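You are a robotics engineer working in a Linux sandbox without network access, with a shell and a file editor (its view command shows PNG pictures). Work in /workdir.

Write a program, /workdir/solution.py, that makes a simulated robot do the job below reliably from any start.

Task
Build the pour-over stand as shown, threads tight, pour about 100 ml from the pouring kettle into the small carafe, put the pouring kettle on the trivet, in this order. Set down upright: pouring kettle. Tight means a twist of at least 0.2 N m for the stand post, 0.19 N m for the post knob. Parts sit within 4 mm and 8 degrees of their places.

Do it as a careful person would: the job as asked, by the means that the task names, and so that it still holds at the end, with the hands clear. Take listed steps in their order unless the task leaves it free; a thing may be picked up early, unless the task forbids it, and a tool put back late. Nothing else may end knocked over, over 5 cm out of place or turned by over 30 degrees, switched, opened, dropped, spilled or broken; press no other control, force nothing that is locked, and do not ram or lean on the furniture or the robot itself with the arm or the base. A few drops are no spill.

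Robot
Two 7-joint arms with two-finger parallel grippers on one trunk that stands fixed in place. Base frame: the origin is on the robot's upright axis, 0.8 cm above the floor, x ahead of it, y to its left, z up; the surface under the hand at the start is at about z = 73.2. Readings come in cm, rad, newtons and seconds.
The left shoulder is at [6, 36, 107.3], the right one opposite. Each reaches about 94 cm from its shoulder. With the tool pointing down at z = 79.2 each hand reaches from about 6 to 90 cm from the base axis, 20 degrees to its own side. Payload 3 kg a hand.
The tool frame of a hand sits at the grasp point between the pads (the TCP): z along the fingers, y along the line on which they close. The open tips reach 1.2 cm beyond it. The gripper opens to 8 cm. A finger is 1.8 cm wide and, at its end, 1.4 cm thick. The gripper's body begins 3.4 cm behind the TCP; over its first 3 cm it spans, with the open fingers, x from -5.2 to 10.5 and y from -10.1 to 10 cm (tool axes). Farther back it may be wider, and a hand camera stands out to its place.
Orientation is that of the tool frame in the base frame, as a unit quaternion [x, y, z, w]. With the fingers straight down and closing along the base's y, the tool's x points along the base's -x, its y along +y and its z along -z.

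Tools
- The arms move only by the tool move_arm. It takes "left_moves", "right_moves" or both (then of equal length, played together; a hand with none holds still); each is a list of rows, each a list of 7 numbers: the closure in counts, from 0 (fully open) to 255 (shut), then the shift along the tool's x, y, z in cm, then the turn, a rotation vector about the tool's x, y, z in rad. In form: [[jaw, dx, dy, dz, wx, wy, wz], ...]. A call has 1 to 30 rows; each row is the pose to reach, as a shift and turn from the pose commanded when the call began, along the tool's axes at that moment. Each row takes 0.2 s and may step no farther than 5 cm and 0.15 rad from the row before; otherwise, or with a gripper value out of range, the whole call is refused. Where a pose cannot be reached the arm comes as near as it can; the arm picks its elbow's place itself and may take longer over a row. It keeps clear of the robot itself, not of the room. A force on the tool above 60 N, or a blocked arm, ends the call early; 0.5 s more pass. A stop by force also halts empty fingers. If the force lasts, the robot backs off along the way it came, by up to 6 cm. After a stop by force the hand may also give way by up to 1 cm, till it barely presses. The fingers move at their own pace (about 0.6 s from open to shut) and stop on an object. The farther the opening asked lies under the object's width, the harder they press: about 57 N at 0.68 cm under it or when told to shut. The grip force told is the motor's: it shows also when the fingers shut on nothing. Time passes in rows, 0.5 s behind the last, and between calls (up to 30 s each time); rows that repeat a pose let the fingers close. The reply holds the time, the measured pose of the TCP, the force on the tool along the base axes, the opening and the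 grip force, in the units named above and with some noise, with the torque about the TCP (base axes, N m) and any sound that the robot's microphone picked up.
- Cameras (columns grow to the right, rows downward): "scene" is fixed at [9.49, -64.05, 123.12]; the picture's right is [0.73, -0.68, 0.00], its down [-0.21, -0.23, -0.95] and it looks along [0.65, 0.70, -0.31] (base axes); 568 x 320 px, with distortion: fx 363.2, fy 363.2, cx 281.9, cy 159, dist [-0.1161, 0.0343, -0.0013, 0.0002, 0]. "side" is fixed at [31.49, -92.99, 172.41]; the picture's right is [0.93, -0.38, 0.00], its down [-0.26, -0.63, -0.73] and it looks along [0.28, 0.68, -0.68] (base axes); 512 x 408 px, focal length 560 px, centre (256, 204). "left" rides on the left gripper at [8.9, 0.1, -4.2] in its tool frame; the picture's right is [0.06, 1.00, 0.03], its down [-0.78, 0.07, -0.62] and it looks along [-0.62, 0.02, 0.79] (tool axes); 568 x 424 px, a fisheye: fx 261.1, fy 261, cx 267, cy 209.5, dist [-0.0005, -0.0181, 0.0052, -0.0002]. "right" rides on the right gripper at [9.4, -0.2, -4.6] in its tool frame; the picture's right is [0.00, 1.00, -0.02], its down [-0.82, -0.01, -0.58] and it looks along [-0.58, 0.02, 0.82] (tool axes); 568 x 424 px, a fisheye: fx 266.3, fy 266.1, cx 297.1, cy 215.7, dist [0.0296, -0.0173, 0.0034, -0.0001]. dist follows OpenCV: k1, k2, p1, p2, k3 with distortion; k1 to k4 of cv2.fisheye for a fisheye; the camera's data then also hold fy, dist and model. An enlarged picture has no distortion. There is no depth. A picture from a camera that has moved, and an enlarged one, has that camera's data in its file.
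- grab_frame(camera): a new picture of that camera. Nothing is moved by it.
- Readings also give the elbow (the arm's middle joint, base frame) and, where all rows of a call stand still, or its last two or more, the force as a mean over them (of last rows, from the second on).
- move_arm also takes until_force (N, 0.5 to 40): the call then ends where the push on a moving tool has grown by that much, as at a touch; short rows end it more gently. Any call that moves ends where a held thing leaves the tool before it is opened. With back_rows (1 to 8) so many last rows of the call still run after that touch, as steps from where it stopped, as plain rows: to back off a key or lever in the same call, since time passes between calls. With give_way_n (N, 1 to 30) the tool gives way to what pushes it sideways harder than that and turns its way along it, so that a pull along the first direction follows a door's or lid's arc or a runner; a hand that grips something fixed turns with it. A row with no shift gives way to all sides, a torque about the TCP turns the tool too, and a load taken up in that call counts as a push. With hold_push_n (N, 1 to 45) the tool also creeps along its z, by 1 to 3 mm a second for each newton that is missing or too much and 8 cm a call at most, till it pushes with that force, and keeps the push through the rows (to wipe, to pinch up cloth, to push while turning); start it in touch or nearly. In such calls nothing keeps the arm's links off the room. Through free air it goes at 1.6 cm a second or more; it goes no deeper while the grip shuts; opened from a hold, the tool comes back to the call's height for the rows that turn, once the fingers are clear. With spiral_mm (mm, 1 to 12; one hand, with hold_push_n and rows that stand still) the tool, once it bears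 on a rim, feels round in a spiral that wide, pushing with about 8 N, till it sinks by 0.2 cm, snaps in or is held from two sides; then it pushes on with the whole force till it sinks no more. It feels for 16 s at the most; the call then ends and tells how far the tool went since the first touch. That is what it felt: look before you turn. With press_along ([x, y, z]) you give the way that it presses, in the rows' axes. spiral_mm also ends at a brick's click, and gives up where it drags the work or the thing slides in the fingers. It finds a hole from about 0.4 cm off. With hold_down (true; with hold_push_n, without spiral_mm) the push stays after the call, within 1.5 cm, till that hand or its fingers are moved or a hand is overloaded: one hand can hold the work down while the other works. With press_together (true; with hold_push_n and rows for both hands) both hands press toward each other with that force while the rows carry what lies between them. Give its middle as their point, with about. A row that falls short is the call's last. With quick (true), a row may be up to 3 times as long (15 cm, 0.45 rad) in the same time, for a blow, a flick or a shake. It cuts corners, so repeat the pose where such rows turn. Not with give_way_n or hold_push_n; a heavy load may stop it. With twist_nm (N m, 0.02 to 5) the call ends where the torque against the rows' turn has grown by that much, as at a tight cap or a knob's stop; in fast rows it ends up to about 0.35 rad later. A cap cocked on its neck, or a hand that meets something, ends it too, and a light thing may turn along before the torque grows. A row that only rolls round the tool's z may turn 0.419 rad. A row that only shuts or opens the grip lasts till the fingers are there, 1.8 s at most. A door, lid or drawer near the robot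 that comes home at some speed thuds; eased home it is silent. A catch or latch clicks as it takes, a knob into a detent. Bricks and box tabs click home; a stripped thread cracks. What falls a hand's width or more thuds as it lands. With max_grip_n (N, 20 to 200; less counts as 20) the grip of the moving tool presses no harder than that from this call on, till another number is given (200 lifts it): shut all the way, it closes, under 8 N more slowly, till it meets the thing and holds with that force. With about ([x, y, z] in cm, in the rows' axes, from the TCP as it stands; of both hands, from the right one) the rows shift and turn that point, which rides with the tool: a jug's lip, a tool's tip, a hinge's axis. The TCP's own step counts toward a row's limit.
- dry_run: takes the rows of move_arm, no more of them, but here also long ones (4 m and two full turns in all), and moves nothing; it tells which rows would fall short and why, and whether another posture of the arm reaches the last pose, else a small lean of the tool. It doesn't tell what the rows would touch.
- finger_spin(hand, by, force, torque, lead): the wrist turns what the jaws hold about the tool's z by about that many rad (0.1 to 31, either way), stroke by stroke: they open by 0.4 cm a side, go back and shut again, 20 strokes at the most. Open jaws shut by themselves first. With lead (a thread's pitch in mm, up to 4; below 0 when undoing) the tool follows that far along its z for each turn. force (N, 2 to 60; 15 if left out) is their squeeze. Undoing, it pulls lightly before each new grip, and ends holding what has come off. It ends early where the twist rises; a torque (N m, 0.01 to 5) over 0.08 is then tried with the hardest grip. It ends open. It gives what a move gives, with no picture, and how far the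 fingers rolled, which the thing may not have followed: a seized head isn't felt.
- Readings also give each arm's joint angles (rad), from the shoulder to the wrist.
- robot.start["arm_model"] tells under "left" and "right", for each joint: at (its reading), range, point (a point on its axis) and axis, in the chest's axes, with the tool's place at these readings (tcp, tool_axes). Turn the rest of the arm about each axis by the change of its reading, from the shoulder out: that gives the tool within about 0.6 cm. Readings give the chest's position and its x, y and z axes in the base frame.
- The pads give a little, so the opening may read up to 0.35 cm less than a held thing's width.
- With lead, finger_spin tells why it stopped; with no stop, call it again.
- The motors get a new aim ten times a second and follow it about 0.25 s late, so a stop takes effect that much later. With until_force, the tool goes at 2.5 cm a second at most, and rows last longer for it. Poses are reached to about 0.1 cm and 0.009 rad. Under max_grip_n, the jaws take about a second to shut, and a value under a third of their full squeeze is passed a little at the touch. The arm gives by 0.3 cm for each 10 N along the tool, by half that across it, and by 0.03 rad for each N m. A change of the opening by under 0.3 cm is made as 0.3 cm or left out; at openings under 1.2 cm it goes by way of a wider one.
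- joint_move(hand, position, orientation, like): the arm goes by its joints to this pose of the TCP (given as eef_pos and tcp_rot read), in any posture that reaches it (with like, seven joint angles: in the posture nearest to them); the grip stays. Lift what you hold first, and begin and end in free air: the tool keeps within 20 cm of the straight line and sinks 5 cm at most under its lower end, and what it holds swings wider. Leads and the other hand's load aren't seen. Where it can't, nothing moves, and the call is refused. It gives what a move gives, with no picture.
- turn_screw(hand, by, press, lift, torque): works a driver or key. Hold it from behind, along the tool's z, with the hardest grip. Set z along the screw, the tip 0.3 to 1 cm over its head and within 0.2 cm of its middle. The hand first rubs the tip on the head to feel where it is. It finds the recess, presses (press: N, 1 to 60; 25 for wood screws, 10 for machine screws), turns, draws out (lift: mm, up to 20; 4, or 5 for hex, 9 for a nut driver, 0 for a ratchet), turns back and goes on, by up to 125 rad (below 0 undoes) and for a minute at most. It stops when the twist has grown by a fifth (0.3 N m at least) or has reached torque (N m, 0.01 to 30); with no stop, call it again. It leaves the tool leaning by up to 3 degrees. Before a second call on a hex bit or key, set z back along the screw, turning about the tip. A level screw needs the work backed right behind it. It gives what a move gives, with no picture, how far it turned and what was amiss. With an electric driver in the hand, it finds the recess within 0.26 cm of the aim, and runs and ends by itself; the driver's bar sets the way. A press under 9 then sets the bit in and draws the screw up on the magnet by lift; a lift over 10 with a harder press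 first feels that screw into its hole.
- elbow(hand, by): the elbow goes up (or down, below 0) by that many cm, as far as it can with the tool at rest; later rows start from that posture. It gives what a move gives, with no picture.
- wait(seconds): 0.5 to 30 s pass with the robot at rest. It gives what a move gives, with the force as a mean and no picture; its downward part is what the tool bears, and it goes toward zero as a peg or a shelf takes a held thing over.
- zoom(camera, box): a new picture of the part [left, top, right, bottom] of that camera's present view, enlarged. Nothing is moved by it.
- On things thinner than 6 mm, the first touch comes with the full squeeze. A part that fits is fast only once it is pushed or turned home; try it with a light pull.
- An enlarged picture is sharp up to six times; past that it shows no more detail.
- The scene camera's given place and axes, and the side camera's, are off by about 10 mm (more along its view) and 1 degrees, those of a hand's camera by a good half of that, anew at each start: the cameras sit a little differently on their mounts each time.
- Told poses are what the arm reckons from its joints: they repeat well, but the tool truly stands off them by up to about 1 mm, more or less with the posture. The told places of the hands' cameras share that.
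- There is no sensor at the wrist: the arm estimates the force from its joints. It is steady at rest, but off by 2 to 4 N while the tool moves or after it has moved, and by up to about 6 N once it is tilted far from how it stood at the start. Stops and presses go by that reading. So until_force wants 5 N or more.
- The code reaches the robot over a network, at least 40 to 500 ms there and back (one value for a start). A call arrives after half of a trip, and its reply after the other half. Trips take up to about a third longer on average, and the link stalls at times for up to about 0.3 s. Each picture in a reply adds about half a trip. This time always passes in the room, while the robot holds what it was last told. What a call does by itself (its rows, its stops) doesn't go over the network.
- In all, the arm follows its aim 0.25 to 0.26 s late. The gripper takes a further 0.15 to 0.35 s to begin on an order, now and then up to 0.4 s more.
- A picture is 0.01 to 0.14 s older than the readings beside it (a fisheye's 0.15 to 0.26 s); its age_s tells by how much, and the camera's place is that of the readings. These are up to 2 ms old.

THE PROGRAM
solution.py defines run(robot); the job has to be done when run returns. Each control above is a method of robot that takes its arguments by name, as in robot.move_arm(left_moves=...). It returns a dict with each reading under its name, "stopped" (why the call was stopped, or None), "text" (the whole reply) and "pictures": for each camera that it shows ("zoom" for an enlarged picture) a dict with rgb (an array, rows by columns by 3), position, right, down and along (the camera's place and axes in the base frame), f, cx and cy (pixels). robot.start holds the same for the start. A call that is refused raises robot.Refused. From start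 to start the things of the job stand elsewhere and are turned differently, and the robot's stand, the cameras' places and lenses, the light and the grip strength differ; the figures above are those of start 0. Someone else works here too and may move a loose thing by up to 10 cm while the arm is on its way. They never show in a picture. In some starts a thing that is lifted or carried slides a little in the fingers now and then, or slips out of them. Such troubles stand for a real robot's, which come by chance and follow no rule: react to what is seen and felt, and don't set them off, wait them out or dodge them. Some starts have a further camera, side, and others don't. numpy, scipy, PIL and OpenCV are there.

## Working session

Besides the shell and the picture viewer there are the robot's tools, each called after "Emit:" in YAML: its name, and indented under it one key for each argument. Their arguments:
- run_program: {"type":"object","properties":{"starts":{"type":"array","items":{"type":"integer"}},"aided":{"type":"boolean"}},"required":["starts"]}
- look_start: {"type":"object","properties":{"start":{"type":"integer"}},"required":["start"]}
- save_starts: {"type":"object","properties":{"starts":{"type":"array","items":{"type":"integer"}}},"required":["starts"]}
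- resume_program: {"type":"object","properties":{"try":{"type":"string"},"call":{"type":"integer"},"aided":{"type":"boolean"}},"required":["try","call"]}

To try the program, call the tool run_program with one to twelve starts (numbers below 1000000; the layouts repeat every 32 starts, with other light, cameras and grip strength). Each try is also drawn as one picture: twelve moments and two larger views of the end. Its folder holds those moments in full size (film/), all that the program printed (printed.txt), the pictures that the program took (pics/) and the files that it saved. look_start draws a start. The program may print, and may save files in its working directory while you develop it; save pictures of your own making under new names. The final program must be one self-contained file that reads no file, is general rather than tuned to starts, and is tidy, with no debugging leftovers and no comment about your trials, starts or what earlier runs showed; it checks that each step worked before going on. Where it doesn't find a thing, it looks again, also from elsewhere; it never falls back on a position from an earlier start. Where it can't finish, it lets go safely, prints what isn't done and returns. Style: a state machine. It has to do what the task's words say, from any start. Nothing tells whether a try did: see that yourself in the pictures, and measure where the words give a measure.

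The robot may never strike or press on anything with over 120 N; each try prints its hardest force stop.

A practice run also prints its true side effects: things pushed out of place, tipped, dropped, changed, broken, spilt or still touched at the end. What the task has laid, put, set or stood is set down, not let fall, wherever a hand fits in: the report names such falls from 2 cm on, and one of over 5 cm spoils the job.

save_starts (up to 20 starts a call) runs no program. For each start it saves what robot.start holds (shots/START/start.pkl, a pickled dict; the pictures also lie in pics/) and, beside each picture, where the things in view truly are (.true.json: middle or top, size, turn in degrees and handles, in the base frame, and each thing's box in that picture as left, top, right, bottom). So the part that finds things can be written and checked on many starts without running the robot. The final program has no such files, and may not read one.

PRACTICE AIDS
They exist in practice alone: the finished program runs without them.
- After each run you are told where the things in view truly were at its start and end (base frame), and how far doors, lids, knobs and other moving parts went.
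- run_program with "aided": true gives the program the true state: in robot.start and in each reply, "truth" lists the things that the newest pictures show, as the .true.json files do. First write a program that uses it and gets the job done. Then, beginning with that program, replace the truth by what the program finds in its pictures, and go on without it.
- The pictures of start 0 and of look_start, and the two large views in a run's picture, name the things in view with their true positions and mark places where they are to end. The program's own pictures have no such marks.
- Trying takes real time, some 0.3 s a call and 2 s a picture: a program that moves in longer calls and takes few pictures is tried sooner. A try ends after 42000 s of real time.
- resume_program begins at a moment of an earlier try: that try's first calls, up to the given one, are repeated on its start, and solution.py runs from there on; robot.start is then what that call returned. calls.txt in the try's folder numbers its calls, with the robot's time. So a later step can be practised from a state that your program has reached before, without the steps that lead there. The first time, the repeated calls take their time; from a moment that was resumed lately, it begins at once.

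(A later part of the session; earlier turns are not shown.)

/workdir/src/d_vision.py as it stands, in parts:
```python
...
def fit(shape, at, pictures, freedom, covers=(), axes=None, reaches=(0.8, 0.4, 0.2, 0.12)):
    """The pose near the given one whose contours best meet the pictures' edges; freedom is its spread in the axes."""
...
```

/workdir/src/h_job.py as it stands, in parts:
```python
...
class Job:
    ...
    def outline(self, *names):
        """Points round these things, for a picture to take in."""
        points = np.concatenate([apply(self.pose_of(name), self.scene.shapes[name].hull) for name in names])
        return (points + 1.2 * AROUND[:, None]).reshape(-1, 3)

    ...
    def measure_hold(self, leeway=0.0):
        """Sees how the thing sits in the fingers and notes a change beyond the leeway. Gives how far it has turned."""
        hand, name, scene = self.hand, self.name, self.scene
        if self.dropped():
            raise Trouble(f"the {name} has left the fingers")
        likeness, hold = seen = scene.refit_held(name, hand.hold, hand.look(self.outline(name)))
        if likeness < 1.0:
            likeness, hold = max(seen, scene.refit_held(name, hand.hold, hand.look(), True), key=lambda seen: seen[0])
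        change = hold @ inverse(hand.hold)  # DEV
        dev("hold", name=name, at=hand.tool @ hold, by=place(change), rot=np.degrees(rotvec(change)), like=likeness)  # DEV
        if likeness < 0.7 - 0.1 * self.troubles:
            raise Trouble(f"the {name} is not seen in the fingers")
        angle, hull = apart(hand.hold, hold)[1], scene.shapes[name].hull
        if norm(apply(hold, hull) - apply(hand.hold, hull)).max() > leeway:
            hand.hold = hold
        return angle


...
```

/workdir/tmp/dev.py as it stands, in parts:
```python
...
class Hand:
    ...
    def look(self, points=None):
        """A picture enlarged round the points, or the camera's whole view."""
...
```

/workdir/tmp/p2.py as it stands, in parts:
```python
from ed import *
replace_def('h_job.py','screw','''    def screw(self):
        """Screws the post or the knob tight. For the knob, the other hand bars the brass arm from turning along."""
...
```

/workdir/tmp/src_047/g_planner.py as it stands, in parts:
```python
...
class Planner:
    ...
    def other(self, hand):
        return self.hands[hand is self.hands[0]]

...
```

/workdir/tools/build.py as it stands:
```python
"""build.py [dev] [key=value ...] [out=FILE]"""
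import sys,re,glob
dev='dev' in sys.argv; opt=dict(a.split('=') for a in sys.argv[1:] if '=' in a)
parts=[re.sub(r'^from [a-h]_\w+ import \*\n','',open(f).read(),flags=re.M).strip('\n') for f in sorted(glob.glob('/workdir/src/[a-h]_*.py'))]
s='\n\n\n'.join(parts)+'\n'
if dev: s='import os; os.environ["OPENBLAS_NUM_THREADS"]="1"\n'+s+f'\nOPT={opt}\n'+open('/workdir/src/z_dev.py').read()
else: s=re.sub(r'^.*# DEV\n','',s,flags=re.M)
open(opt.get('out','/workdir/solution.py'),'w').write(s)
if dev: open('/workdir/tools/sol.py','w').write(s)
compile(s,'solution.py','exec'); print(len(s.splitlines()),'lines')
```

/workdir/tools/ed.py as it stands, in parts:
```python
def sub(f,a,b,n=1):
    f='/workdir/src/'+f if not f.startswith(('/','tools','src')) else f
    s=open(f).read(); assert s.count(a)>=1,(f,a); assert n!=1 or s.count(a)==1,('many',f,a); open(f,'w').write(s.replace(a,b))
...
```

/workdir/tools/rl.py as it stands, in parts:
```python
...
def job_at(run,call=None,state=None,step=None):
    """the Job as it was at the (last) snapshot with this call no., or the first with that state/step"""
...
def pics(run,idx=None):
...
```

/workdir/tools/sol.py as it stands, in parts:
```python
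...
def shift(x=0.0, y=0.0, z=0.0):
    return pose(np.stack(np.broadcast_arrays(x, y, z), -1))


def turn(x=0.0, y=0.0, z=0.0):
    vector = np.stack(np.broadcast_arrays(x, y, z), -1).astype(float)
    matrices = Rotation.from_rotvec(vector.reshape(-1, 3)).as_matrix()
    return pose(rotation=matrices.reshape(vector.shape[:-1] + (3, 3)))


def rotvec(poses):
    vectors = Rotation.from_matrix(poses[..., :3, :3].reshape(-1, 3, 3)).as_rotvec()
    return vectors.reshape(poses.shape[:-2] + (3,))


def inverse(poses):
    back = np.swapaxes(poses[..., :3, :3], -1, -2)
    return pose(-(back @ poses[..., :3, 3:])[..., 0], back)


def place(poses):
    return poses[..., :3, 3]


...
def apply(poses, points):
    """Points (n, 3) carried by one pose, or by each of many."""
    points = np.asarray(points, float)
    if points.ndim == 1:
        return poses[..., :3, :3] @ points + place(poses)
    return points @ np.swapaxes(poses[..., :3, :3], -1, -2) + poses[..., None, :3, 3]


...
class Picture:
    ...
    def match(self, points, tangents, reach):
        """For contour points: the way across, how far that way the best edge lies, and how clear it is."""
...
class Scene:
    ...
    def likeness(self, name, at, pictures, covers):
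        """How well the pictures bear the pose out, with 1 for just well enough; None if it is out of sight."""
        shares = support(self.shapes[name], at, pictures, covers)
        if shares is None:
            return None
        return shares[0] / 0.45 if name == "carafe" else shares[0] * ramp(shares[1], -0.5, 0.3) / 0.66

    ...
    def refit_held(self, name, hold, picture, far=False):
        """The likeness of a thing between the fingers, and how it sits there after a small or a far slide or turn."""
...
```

View /workdir/tmp/a.png

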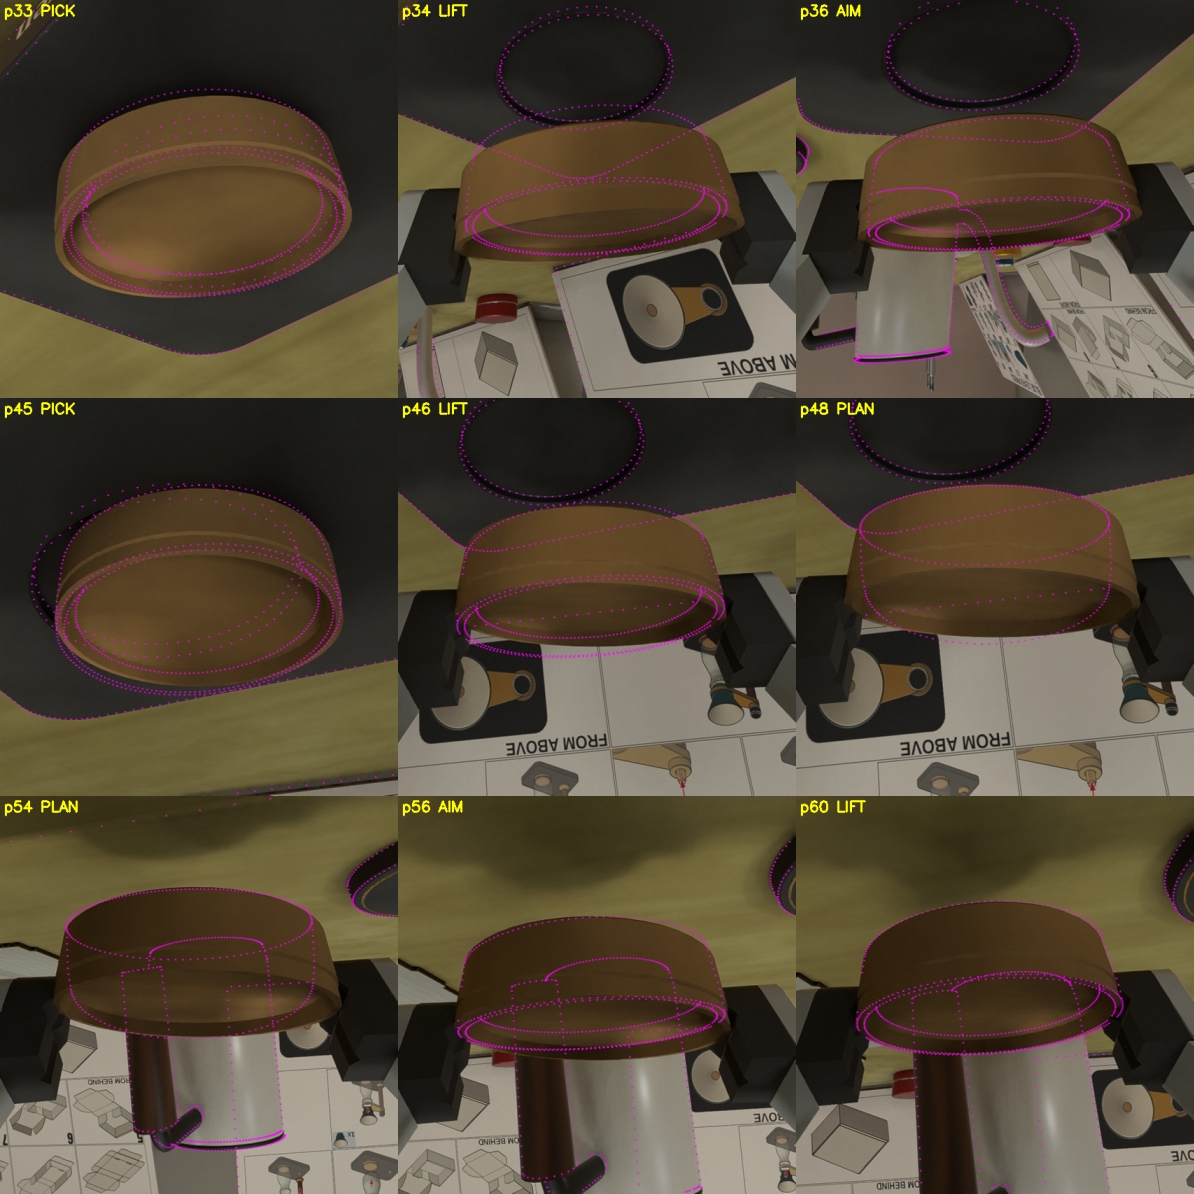

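```bash
cd /workdir/tools && cat > h1.py <<'E'
from rl import *
import time
job=job_at('083:1039',state='LIFT'); sc=job.scene; name='cork pad'
for p in pics('083:1039',[26,34,36,46,56,60]):
    m=p.meta; hold=m['hold']; T=np.array(m['truth']['cork pad']['centre'])
    err=lambda h: np.round(apply(p.tool@h,sc.shapes[name].middle)-T,2)
    t=time.time(); out=[]
    for k in range(4):
        l,hold=sc.refit_held(name,hold,p); out.append((round(l,2),err(hold)))
    print(p.idx,err(m['hold']),*out,round(time.time()-t,1))
    l,h=sc.refit_held(name,m['hold'],p,True); print('   far',round(l,2),err(h),np.degrees(rotvec(h@inverse(m['hold']))))
    shape,tool=sc.shapes[name],p.tool; hold=m['hold']
    x,z,a=np.mgrid[-0.8:0.81:0.4,-0.8:0.41:0.4,-0.3:0.31:0.1].reshape(3,-1)
    t=time.time()
    poses=[fit(shape,s,[p],(0.1,0.03,0.2,0.01,0.04,0.03),(),tool,(0.3,0.15,0.08)) for s in tool@shift(x,0*x,z)@turn(y=a)@hold]
    L=np.array([sc.likeness(name,at,[p],()) or 0 for at in poses])
    for i in np.argsort(-L)[:2]: h=inverse(tool)@poses[i]; print('   grid',round(L[i],2),err(h),place(h@inverse(hold)),np.degrees(rotvec(h@inverse(hold))),round(time.time()-t,1))
E
python h1.py; grep -n "^def fit" -A42 ../src/d_vision.py; grep -n "^def likeliest" -A22 ../src/d_vision.py
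```

```text
26 [ 0.01 -0.01 -0.05] (np.float64(1.27), array([ 0.  , -0.01, -0.06])) (np.float64(1.27), array([ 0.  , -0.01, -0.06])) (np.float64(1.27), array([ 0.  , -0.01, -0.06])) (np.float64(1.27), array([ 0.  , -0.01, -0.06])) 0.8
   far 1.21 [ 0.15  0.02 -0.22] [ 0.01 -1.45  0.03]
   grid 1.27 [ 0.   -0.01 -0.06] [ 0.01 -0.    0.01] [ 0.   -0.31  0.01] 2.5
   grid 1.18 [ 0.08  0.01 -0.14] [ 0.03 -0.    0.09] [ 0.   -5.18  0.01] 2.5
34 [ 0.33 -0.37 -0.58] (np.float64(0.97), array([ 0.24, -0.26, -0.44])) (np.float64(1.07), array([ 0.24, -0.25, -0.42])) (np.float64(1.08), array([ 0.23, -0.24, -0.41])) (np.float64(1.09), array([ 0.23, -0.24, -0.41])) 0.9
   far 1.29 [ 0.16 -0.16 -0.18] [ 0.06  3.41 -0.17]
   grid 1.31 [-0.03  0.07 -0.1 ] [ 0.37 -0.   -0.57] [ 0.05  4.46 -0.15] 2.7
   grid 1.2 [ 0.21 -0.22 -0.21] [ 0.03 -0.   -0.39] [ 0.02  3.81 -0.06] 2.7
36 [ 0.08 -0.59 -0.22] (np.float64(1.1), array([ 0.08, -0.58, -0.2 ])) (np.float64(1.2), array([-0.  , -0.06, -0.12])) (np.float64(1.34), array([-0.01, -0.05, -0.1 ])) (np.float64(1.35), array([-0.01, -0.05, -0.1 ])) 0.8
   far 1.32 [ 0.   -0.1  -0.11] [ 0.02  1.33 -0.08]
   grid 1.36 [ 0.   -0.11 -0.1 ] [ 0.42 -0.   -0.27] [ 0.04  0.48 -0.12] 2.7
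   grid 1.3 [ 0.01 -0.17 -0.14] [ 0.37 -0.   -0.21] [ 0.05  0.33 -0.14] 2.7
46 [ 0.16 -0.05 -0.15] (np.float64(0.79), array([ 0.14, -0.04, -0.15])) (np.float64(0.89), array([ 0.13, -0.04, -0.15])) (np.float64(0.97), array([ 0.11, -0.03, -0.15])) (np.float64(1.0), array([ 0.11, -0.03, -0.15])) 0.9
   far 0.87 [ 0.29 -0.1  -0.23] [-0.02  3.24  0.07]
   grid 0.87 [ 0.12 -0.03 -0.38] [-0.03  0.    0.23] [-0.02  5.64  0.03] 2.8
   grid 0.83 [ 0.04 -0.01 -0.15] [ 0.    0.   -0.01] [-0.01  5.02  0.04] 2.8
56 [ 0.15 -0.04 -0.33] (np.float64(1.01), array([ 0.14, -0.04, -0.3 ])) (np.float64(1.01), array([ 0.14, -0.04, -0.3 ])) (np.float64(1.01), array([ 0.14, -0.04, -0.3 ])) (np.float64(1.01), array([ 0.14, -0.04, -0.3 ])) 0.9
   far 0.89 [ 0.38 -0.1  -0.35] [-0.02 -0.65  0.08]
   grid 1.01 [ 0.14 -0.04 -0.3 ] [-0.   -0.   -0.02] [-0.02 -0.09  0.09] 2.8
   grid 0.93 [ 0.21 -0.06  0.24] [-0.41 -0.   -0.48] [-0.02  5.7   0.05] 2.8
60 [-0.01 -0.02 -0.04] (np.float64(1.28), array([ 0.  , -0.03, -0.04])) (np.float64(1.27), array([ 0.02, -0.03, -0.04])) (np.float64(1.27), array([ 0.02, -0.04, -0.04])) (np.float64(1.27), array([ 0.03, -0.04, -0.04])) 0.8
   far 1.02 [ 0.5  -0.16 -0.4 ] [0.   2.58 0.01]
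   grid 1.28 [ 0.   -0.03 -0.04] [-0.02 -0.   -0.  ] [ 0.02  0.07 -0.04] 2.7
   grid 1.04 [ 0.48 -0.16 -0.22] [-0.41 -0.    0.3 ] [-0.   -1.45  0.02] 2.7
198:def fit(shape, at, pictures, freedom, covers=(), axes=None, reaches=(0.8, 0.4, 0.2, 0.12)):
199-    """The pose near the given one whose contours best meet the pictures' edges; freedom is its spread in the axes."""
200-    axes, moved = pose(apply(at, shape.middle)) if axes is None else axes, np.zeros(6)
201-    relative = inverse(axes) @ at
202-    for reach in reaches:
203-        rows = []
204-        for picture in pictures:
205-            if edges := sight_edges(picture, shape, axes @ relative, reach, covers):
206-                points, across, offset, clarity, weight = edges
207-                pixel = picture.pixel(points)
208-                rows.append((levers(points, across, axes), offset, weight * clarity / (0.1 + pixel) ** 2,
209-                             np.full(len(points), max(0.5 * reach, pixel))))
210-        if rows:
211-            change = robust_solve(rows, np.array(freedom), moved)
212-            axes, moved = axes @ nudge(change), moved + change
213-    return axes @ relative
214-
215-
216-def likeliest(shape, poses, offsets, pictures, count):
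217-    """Of the poses, each shifted by the best of the offsets, those whose contours meet the most edges."""
218-    scores = np.zeros((len(poses), len(offsets)))
219-    for score, at in zip(scores, poses):
220-        for picture in pictures:
221-            points, tangents, weight = shape.contour(apply(inverse(at), picture.eye))
222-            points, tangents = apply(at, points), tangents @ at[:3, :3].T
223-            seen = np.flatnonzero(picture.shows(points))[::len(points) // 200 + 1]
224-            if len(seen) > 8:
225-                edginess = picture.edginess(points[seen] + offsets[:, None], tangents[seen], 0.3)
226-                score += edginess @ weight[seen] / weight[seen].sum()
227-    best = np.argsort(-scores.max(1))[:count]
228-    return pose(offsets[scores[best].argmax(1)]) @ poses[best]
229-
230-
231-def support(shape, at, pictures, covers=()):
232-    """The shares of the shape's contours and of its tones that the pictures bear out, or None if it is out of sight."""
233-    met, whole, toned = 0, 0, []
234-    for picture in pictures:
235-        if edges := sight_edges(picture, shape, at, 0.2, covers):
236-            points, _, offset, clarity, weight = edges
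237-            met += weight @ (ramp(clarity, 0.15, 0.65) * ramp(abs(offset) - picture.pixel(points), 0.14, 0.04))
238-            whole += weight.sum()
239-        if edges and picture.table_colour is not None:
240-            points, tones = shape.patches(apply(inverse(at), picture.eye))
216:def likeliest(shape, poses, offsets, pictures, count):
217-    """Of the poses, each shifted by the best of the offsets, those whose contours meet the most edges."""
218-    scores = np.zeros((len(poses), len(offsets)))
219-    for score, at in zip(scores, poses):
220-        for picture in pictures:
221-            points, tangents, weight = shape.contour(apply(inverse(at), picture.eye))
222-            points, tangents = apply(at, points), tangents @ at[:3, :3].T
223-            seen = np.flatnonzero(picture.shows(points))[::len(points) // 200 + 1]
224-            if len(seen) > 8:
225-                edginess = picture.edginess(points[seen] + offsets[:, None], tangents[seen], 0.3)
226-                score += edginess @ weight[seen] / weight[seen].sum()
227-    best = np.argsort(-scores.max(1))[:count]
228-    return pose(offsets[scores[best].argmax(1)]) @ poses[best]
229-
230-
231-def support(shape, at, pictures, covers=()):
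232-    """The shares of the shape's contours and of its tones that the pictures bear out, or None if it is out of sight."""
233-    met, whole, toned = 0, 0, []
234-    for picture in pictures:
235-        if edges := sight_edges(picture, shape, at, 0.2, covers):
236-            points, _, offset, clarity, weight = edges
237-            met += weight @ (ramp(clarity, 0.15, 0.65) * ramp(abs(offset) - picture.pixel(points), 0.14, 0.04))
238-            whole += weight.sum()
```

```bash
cd /workdir && python - <<'E'
import re,glob,collections,numpy as np
d=collections.defaultdict(list)
for f in glob.glob('runs/0[678]*/log.txt'):
    for l in open(f):
        m=re.match(r'\s+hold p\d+ (.*?) by=.*like=([\d.]+)',l)
        if m: d[m[1]].append(float(m[2]))
for k,v in d.items(): v=np.array(v); print(k,len(v),np.percentile(v,[0,1,5,25,50]).round(2),(v<1.15).sum())
E
```

```text
cork pad 245 [1.   1.01 1.15 1.23 1.26] 12
carafe 289 [1.34 1.51 1.71 1.79 1.84] 0
post 445 [1.07 1.25 1.34 1.41 1.44] 1
brass arm 198 [1.15 1.33 1.41 1.43 1.44] 0
knob 241 [1.16 1.2  1.27 1.34 1.39] 0
dripper 242 [1.02 1.07 1.13 1.26 1.33] 16
kettle 1675 [1.   1.11 1.18 1.3  1.36] 29
```

```bash
cd /workdir && PYTHONPATH=tools python - <<'E'
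from ed import sub
sub('h_job.py','''        likeness, hold = seen = scene.refit_held(name, hand.hold, hand.look(self.outline(name)))
        if likeness < 1.0:
            likeness, hold = max(seen, scene.refit_held(name, hand.hold, hand.look(), True), key=lambda seen: seen[0])
''','''        picture = hand.look(self.outline(name))
        fits = [scene.refit_held(name, hand.hold, picture)]
        while fits[-1][0] < 1.15 and len(fits) < 4:
            fits.append(scene.refit_held(name, fits[-1][1], picture))
        if fits[0][0] < 1.0:
            fits.append(scene.refit_held(name, hand.hold, hand.look(), True))
        likeness, hold = next(each for each in fits if each[0] > max(other[0] for other in fits) - 0.05)
''')
E
python tools/build.py dev out=tmp/dev.py && cd tools && head -20 sim.py | cut -c1-200
```

```text
2319 lines
"""sim.py [starts]: runs the state machine on kinematics alone (no vision), from surveyed scenes"""
from rl import *
SC={s:f'034:{s}' for s in (0,1,2,3,4,5,6,7,9,11,12)}; SC.update({14:'035:14',15:'035:15',10:'028',8:'036:8',13:'036:13'}); SC.update({s:f'059:{s}' for s in range(16,22)})
def mock(job,out):
    def swing(h,a,q): h.t+=abs(q-h.q).max()*3+.5; h.q,h.tool=q.copy(),h.chain.forward(q[None])[0][0]
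    def follow(h,way,pace,**o):
        if 'until_force' in o and h.held: way=[shift(z=0.7)@way[-1]]
        a=h.tool
        for b in way:
            far,ang=apart(a,b)
            for s in np.linspace(0,1,int(far/.7+ang/.05)+2)[1:]:
                q,sl=h.chain.track(h.q[None],blend(a,b,s)[None])
                if sl[0]<0: out.append(f'[SLACK {job.state.name} {sl[0]:.2f}]')
                h.q=q[0]
            a=b
        h.tool=a.copy()
    def grip(h,o,f=200): h.gap=o if o else (job.width if h is job.hand else 0)
    Hand.swing,Hand.follow,Hand.grip=swing,follow,grip
    Hand.stay=lambda h,n,**o:None; Hand.look=lambda h,p=None:None
    def stroke(t,p,n,y): h=job.hand; h.follow([h.tool@turn(z=(1.3*len(job.todo)%4-h.wound())/2)],1); return True
```

```bash
cd /workdir/tools && (timeout 560 python sim.py $(seq 0 15) > ../tmp/sim_e1.txt 2>&1 &  timeout 560 python sim.py $(seq 16 31) > ../tmp/sim_e2.txt 2>&1; wait); cat ../tmp/sim_e1.txt ../tmp/sim_e2.txt | cut -c1-220
```

```text
0 cork:R2.5 cara:L2.0 post:Rv(16)8.2 post:L1.6 bras:L1.7 knob:L2.1 stop2.3@105/3/0 drip:L1.7 kett:R3.2 view1.9 | swing 135 cpu 27
1 cork:L2.3 cara:L2.3 post:Lv(15)8.4 post:L1.7 bras:L1.8 knob:L2.1 stop2.4@105/3/0 drip:L1.7 kett:R3.2 view1.3 | swing 135 cpu 25
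2 cara:Rv(16)14.4 drip:Lv(5)9.2 cork:L2.1 cara:R1.6 post:Lv(14)19.9 post:Rv(19)8.3 post:R1.6 bras:R2.0 knob:R2.2 stop5.0@120/3/87 drip:R1.7 kett:R3.8 view1.1 | swing 184 cpu 78
3 drip:Lv(7)9.9 cork:L2.8 cara:L1.6 post:L_2.1 bras:L1.6 knob:L2.1 stop2.7@135/27/0 drip:L1.7 kett:L3.9 view0.9 | swing 118 cpu 29
4 base:Lv(20)0.0 cork:R2.4 cara:L2.1 drip:Lv(6)10.4 post:Lv(19)9.3 post:L1.8 bras:L1.9 knob:L2.6 stop2.9@135/27/-0 drip:L1.7 kett:R3.2 view1.0 | swing 149 cpu 37
5 cork:L2.2 cara:L2.1 drip:Lv(20)10.1 post:Lv(4)12.0 post:L1.7 bras:L1.7 knob:L2.1 stop3.0@135/27/0 drip:L2.1 kett:R3.3 view1.1 | swing 160 cpu 37
6 cork:R2.1 cara:L2.4 post:Lv(13)15.8 post:Lv(18)8.5 post:L1.7 bras:L1.7 knob:L4.2 stop3.2@135/27/0 drip:L1.7 kett:R7.4 view1.0 | swing 136 cpu 35
7 cork:L2.0 cara:L1.6 drip:Lv(9)11.4 post:Lv(22)9.5 post:L1.6 bras:R3.4 knob:Lv(25)11.8 knob:L2.1 stop2.7@135/27/0 drip:R1.7 kett:R3.8 view1.1 | swing 152 cpu 39
8 cork:R2.1 cara:R1.6 post:Rv(4)11.9 post:R1.7 bras:R1.6 knob:R2.1 stop4.5@105/3/-15 drip:R2.1 kett:R3.3 view0.9 | swing 121 cpu 32
9 cork:R2.1 cara:R1.9 post:Rv(12)8.6 post:R1.7 bras:R1.6 knob:R2.1 stop5.0@105/3/-30 drip:R1.9 kett:R6.3 view1.1 | swing 119 cpu 30
10 cork:L1.8 cara:L1.5 post:Lv(8)11.3 post:L1.6 bras:L1.7 knob:L2.1 stop2.7@135/27/0 drip:L1.8 kett:R3.2 view1.2 | swing 108 cpu 27
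11 knob:Lv(20)8.6 cork:L2.4 cara:L1.9 post:Lv(7)17.4 post:Lv(6)9.7 post:L1.6 bras:L1.7 knob:L2.7 stop2.7@135/27/0 drip:L1.8 kett:R3.2 view1.3 | swing 163 cpu 39
12 cork:L3.4 cara:R1.7 post:Lv(12)14.1 post:L1.7 bras:L1.6 drip:Lv(8)8.9 knob:Lv(25)8.6 knob:L2.1 stop3.3@135/27/-0 drip:L1.7 kett:R3.6 view1.2 | swing 177 cpu 39
13 cork:L3.0 cara:L2.1 post:Lv(19)8.5 post:L1.7 bras:L1.7 drip:Lv(6)11.4 knob:Lv(20)10.6 knob:L2.3 stop2.9@135/27/0 drip:L1.7 kett:Rv(23)8.9 kett:R3.3 view1.1 | swing 168 cpu 42
14 cork:R1.7 cara:L2.1 post:Lv(15)13.5 post:L1.9 bras:L2.0 knob:L2.5 stop3.9@105/3/0 drip:L1.7 kett:R3.7 view1.0 | swing 112 cpu 25
15 cork:L2.4 cara:L3.1 post:Lv(18)12.7 post:L1.7 bras:L1.7 knob:L2.2 stop3.3@105/3/-0 drip:L1.7 kett:R3.2 view1.1 | swing 130 cpu 22
16 base:Rv(20)0.0 cork:R2.0 cara:L2.5 post:Lv(10)10.5 post:R2.4 bras:R2.0 knob:Lv(8)9.0 knob:R2.5 stop5.6@68/3/-30 drip:L1.7 kett:R5.1 view1.0 | swing 160 cpu 35
17 cork:L1.9 cara:L1.6 post:Lv(16)8.2 post:L1.7 bras:L1.6 knob:L2.2 stop2.7@135/27/0 drip:L1.7 kett:Lv(19)8.5 kett:L3.3 view1.0 | swing 117 cpu 29
18 cork:L2.5 cara:L1.6 post:Lv(16)8.5 post:L1.6 bras:L2.7 knob:L2.1 stop2.7@135/27/0 drip:L1.7 kett:R3.9 view1.1 | swing 114 cpu 27
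19 cork:L2.0 cara:L1.6 post:Lv(9)9.9 post:L1.7 bras:L1.7 knob:Lv(16)9.4 knob:L2.2 stop3.1@120/27/-26 drip:L1.7 kett:R4.2 view1.1 | swing 148 cpu 31
20 cork:R3.5 cara:R2.0 post:Lv(19)8.3 post:R1.8 bras:R3.3 knob:R2.1 stop9.8@60/3/-30 drip:R1.7 kett:R3.1 view2.3 | swing 144 cpu 38
21 cork:R1.8 cara:L3.1 post:Rv(25)9.2 post:R1.7 bras:R1.9 knob:Lv(7)9.9 knob:R2.4 stop5.0@105/3/-60 drip:R1.7 kett:R3.2 view1.1 | swing 145 cpu 39
22 cork:R1.9 cara:R1.6 post:L_v(7)9.1 post:R1.6 bras:R1.6 knob:R2.4 stop6.1@90/3/-30 drip:R1.7 kett:R4.6 view1.4 | swing 127 cpu 28
23 cork:L2.4 cara:L1.9 post:Lv(10)10.8 post:L1.7 bras:L1.9 knob:L2.8 stop2.7@135/27/0 drip:R1.7 kett:L3.6 view1.0 | swing 129 cpu 30
24 cork:R1.8 cara:R2.2 post:Lv(23)18.8 post:Lv(16)10.4 post:L1.7 bras:L1.7 knob:L3.1 stop2.6@120/27/-13 drip:R1.7 kett:R4.2 view2.6 (CARRY: no way was found to carry the kettle) (CARRY: no way was found to carry the kett
25 base:Rv(20)0.0 cork:R2.9 post:Rv(16)6.4 cara:L3.6 post:R1.8 bras:R2.3 knob:Lv(6)9.2 knob:R2.4 stop5.0@105/3/-60 drip:L1.7 kett:R4.8 view1.2 | swing 136 cpu 34
26 base:Rv(18)0.0 cork:L1.9 cara:L3.2 post:Rv(17)8.0 post:R1.9 bras:R1.9 knob:R2.4 stop4.7@120/15/-29 drip:L1.8 kett:Rv(17)8.6 kett:R3.4 view1.0 | swing 155 cpu 35
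27 cork:L3.1 cara:L1.9 post:Lv(21)8.6 post:L1.6 bras:L1.6 knob:L2.1 stop2.9@135/27/0 drip:L1.7 kett:R3.7 view1.3 | swing 104 cpu 26
28 cork:L1.8 cara:L1.6 post:Lv(7)17.2 post:Rv(6)9.7 post:L1.6 bras:L2.1 knob:L2.1 stop2.7@135/27/0 drip:L1.8 kett:R3.7 view1.2 | swing 147 cpu 35
29 cork:R2.3 cara:L2.3 post:Lv(4)11.9 post:R1.7 bras:R2.0 knob:R2.2 stop5.0@120/15/-57 drip:L1.8 kett:R3.3 view1.1 | swing 136 cpu 26
30 cork:L2.0 cara:L1.6 post:Lv(18)9.4 post:L1.7 bras:L1.6 knob:L2.2 stop2.8@135/27/0 drip:L1.7 kett:R3.4 view1.1 | swing 129 cpu 25
31 cork:R1.8 cara:L2.1 post:Lv(7)9.6 post:L1.8 bras:L1.8 drip:Lv(8)11.2 knob:Lv(5)12.1 knob:L2.4 stop3.8@135/27/0 drip:L1.7 kett:R4.0 view1.1 | swing 164 cpu 37
```

```bash
cd /workdir/tools && grep "^24" ../tmp/sim_e2.txt; sed -n 20,70p sim.py | cut -c1-240
```

```text
24 cork:R1.8 cara:R2.2 post:Lv(23)18.8 post:Lv(16)10.4 post:L1.7 bras:L1.7 knob:L3.1 stop2.6@120/27/-13 drip:R1.7 kett:R4.2 view2.6 (CARRY: no way was found to carry the kettle) (CARRY: no way was found to carry the kettle) (CARRY: no way was found to carry the kettle) kett:R5.3 | swing 131 cpu 43
    def stroke(t,p,n,y): h=job.hand; h.follow([h.tool@turn(z=(1.3*len(job.todo)%4-h.wound())/2)],1); return True
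    job.stroke=stroke; Hand.roll=lambda *a:None; Hand.reading=lambda h,n:h.reply.get(f"{h.side}_{n}")
    for h in job.hands: h.t=0
    job.measure=job.measure_hold=job.check_surroundings=job.square_arm=lambda *a:0
    job.check=job.step_done
    job.search=lambda: job.lost.clear() or State.PLAN
    def pour():
        hand,helper,scene=job.hand,job.helper,job.scene; helper.grip(8)
        job.travel(helper,job.planner.ranked(helper,*job.planner.level_views(helper,yaw_of(job.goal)))); out.append('view%.1f'%getattr(job.planner,'last_cost',0))
        job.tip(MOST_TILT); r=job.planner.arm_room(hand,hand.q[None])[0]
        if r<1.5: out.append('[ARMS %.1f]'%r)
        job.tip(0.); return job.step_done()
    job.pour=pour
def simulate(job,first='cork pad'):
    out=[]; mock(job,out); job.todo=list(STEPS)[list(STEPS).index(first):]; job.scene=job.planner.scene=job.scene.foreseen(first.replace('water','kettle')); job.troubles=0; job.stops=None; t=time.process_time()
    while job.state is not State.END:
        st=job.state
        try: job.state=getattr(job,st.name.lower())()
        except Trouble as e:
            job.troubles+=1; job.lost+=list(e.lost); job.state=State.RECOVER; out.append(f'({st.name}: {e})')
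            if job.troubles>(1 if st is State.PLAN else 6): out.append('TROUBLE'); break
            continue
        if st is State.PLAN and job.state is State.PICK: out.append('%s:%s%s%.1f'%(job.name[:4],job.hand.side[0].upper()+'_'*bool(apply(job.scene.poses[job.name]@job.grasp,PALM[:,:3])[:,2].min()<job.scene.table+2.3),'' if job.stops is None 
        if st is State.SCREW and job.name=='knob': T=inverse(job.scene.seat('brass arm'))@job.helper.tool; out.append('stop%.1f@%.0f/%.0f/%.0f'%(job.planner.last_cost,*np.degrees([np.arctan2(T[1,2],T[0,2]),-np.arcsin(T[2,2]),np.arcsin(T[2,1
    return ' '.join(out)+' | swing %.0f cpu %.0f'%(sum(h.t for h in job.hands),time.process_time()-t)
LAY=pickle.load(open('/workdir/tmp/layouts.pkl','rb')); BARE={}
def crossed(s):
    """L: a layout; i/j: things of layout i with the robot's stance of layout j; N>=100: a random mix"""
    if not BARE:
        for r in records(rundir('034:0')):
            if r[0]=='start': BARE['start']=r[1]
            if r[0]=='snap' and r[2]['state']=='PLAN': BARE['snap']=pickle.dumps(r[2]); break
        import sol; SH['s']=build_shapes(); sol.build_shapes=lambda:SH['s']
    job=D.job=Job(Fake(BARE['start'])); restore(job,pickle.loads(BARE['snap'])); sc=job.scene; S=sc.shapes
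    i,j=(list(map(int,s.split('/')))*2)[:2]; clutter=apply(inverse(sc.poses['room']),sc.clutter); clutter=clutter[clutter[:,1]<-60]
    if i<100: M=LAY[j]['room']@inverse(LAY[i]['room']); sc.poses={n:M@at for n,at in LAY[i].items()}
    else:
        g=np.random.default_rng(i); far=lambda n,at:min(norm((apply(at,S[n].middle)-h.chain.points[0])[:2]) for h in job.hands)
        while True:
            P=LAY[g.integers(32)]; sc.poses={n:P[n].copy() for n in ('room','base','leaflet','trivet')}
            for n in ['kettle','post','brass arm','dripper','carafe','cork pad','knob']:
                for _ in range(60):
                    Q=LAY[g.integers(32)]; at=P['room']@inverse(Q['room'])@Q[n]; c=apply(at,S[n].middle)
                    at=pose(c+[*g.normal(0,1.5,2),0])@turn(z=g.normal(0,.2 if n=='brass arm' else .5))@pose(-c)@at
                    H=apply(at,S[n].hull); r=apply(inverse(P['room'])@at,S[n].middle); m=1.5 if n in ('post','knob') else 2.5
                    if r[0]>m and r[1]<-m and far(n,at)<max(far(n,Q[n]) for Q in LAY.values()) and sc.clearance(H[None],0,depth=68)[0]>.3 and all(norm(H[:,None,:2]-apply(b,o.hull)[:,:2]).min()>1.3 for o,b in sc.solids()): sc.poses[n]=at; br
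                else: break
            else: break
    sc.clutter=apply(sc.poses['room'],clutter); return job
if __name__=='__main__':
    from multiprocessing import Pool
```

```bash
cd /workdir && python tools/build.py && python tools/lint.py; awk 'length>120' solution.py | wc -l; grep -n "dev(\|DEV\|pickle\|open(" solution.py | head; rm -rf tmp/src_088; cp -r src tmp/src_088; cp solution.py tmp/final_088.py; df -h /workdir | tail -1; free -m | head -2
```

```text
2227 lines
2227 lines
unused: ['_', '__post_init__', 'aim', 'check', 'let_go', 'park', 'pick', 'plan', 'screw', 'survey', 'swivel']
  local likeliest {'score'}
  local contour {'eye'}
  local patches {'eye'}
lines >120: 0 >130: 0 max 120
dev words: []
0
/dev/vda        252G  7.8G   74G  10% /
               total        used        free      shared  buff/cache   available
Mem:            3983         384        3453          13         394        3599
```

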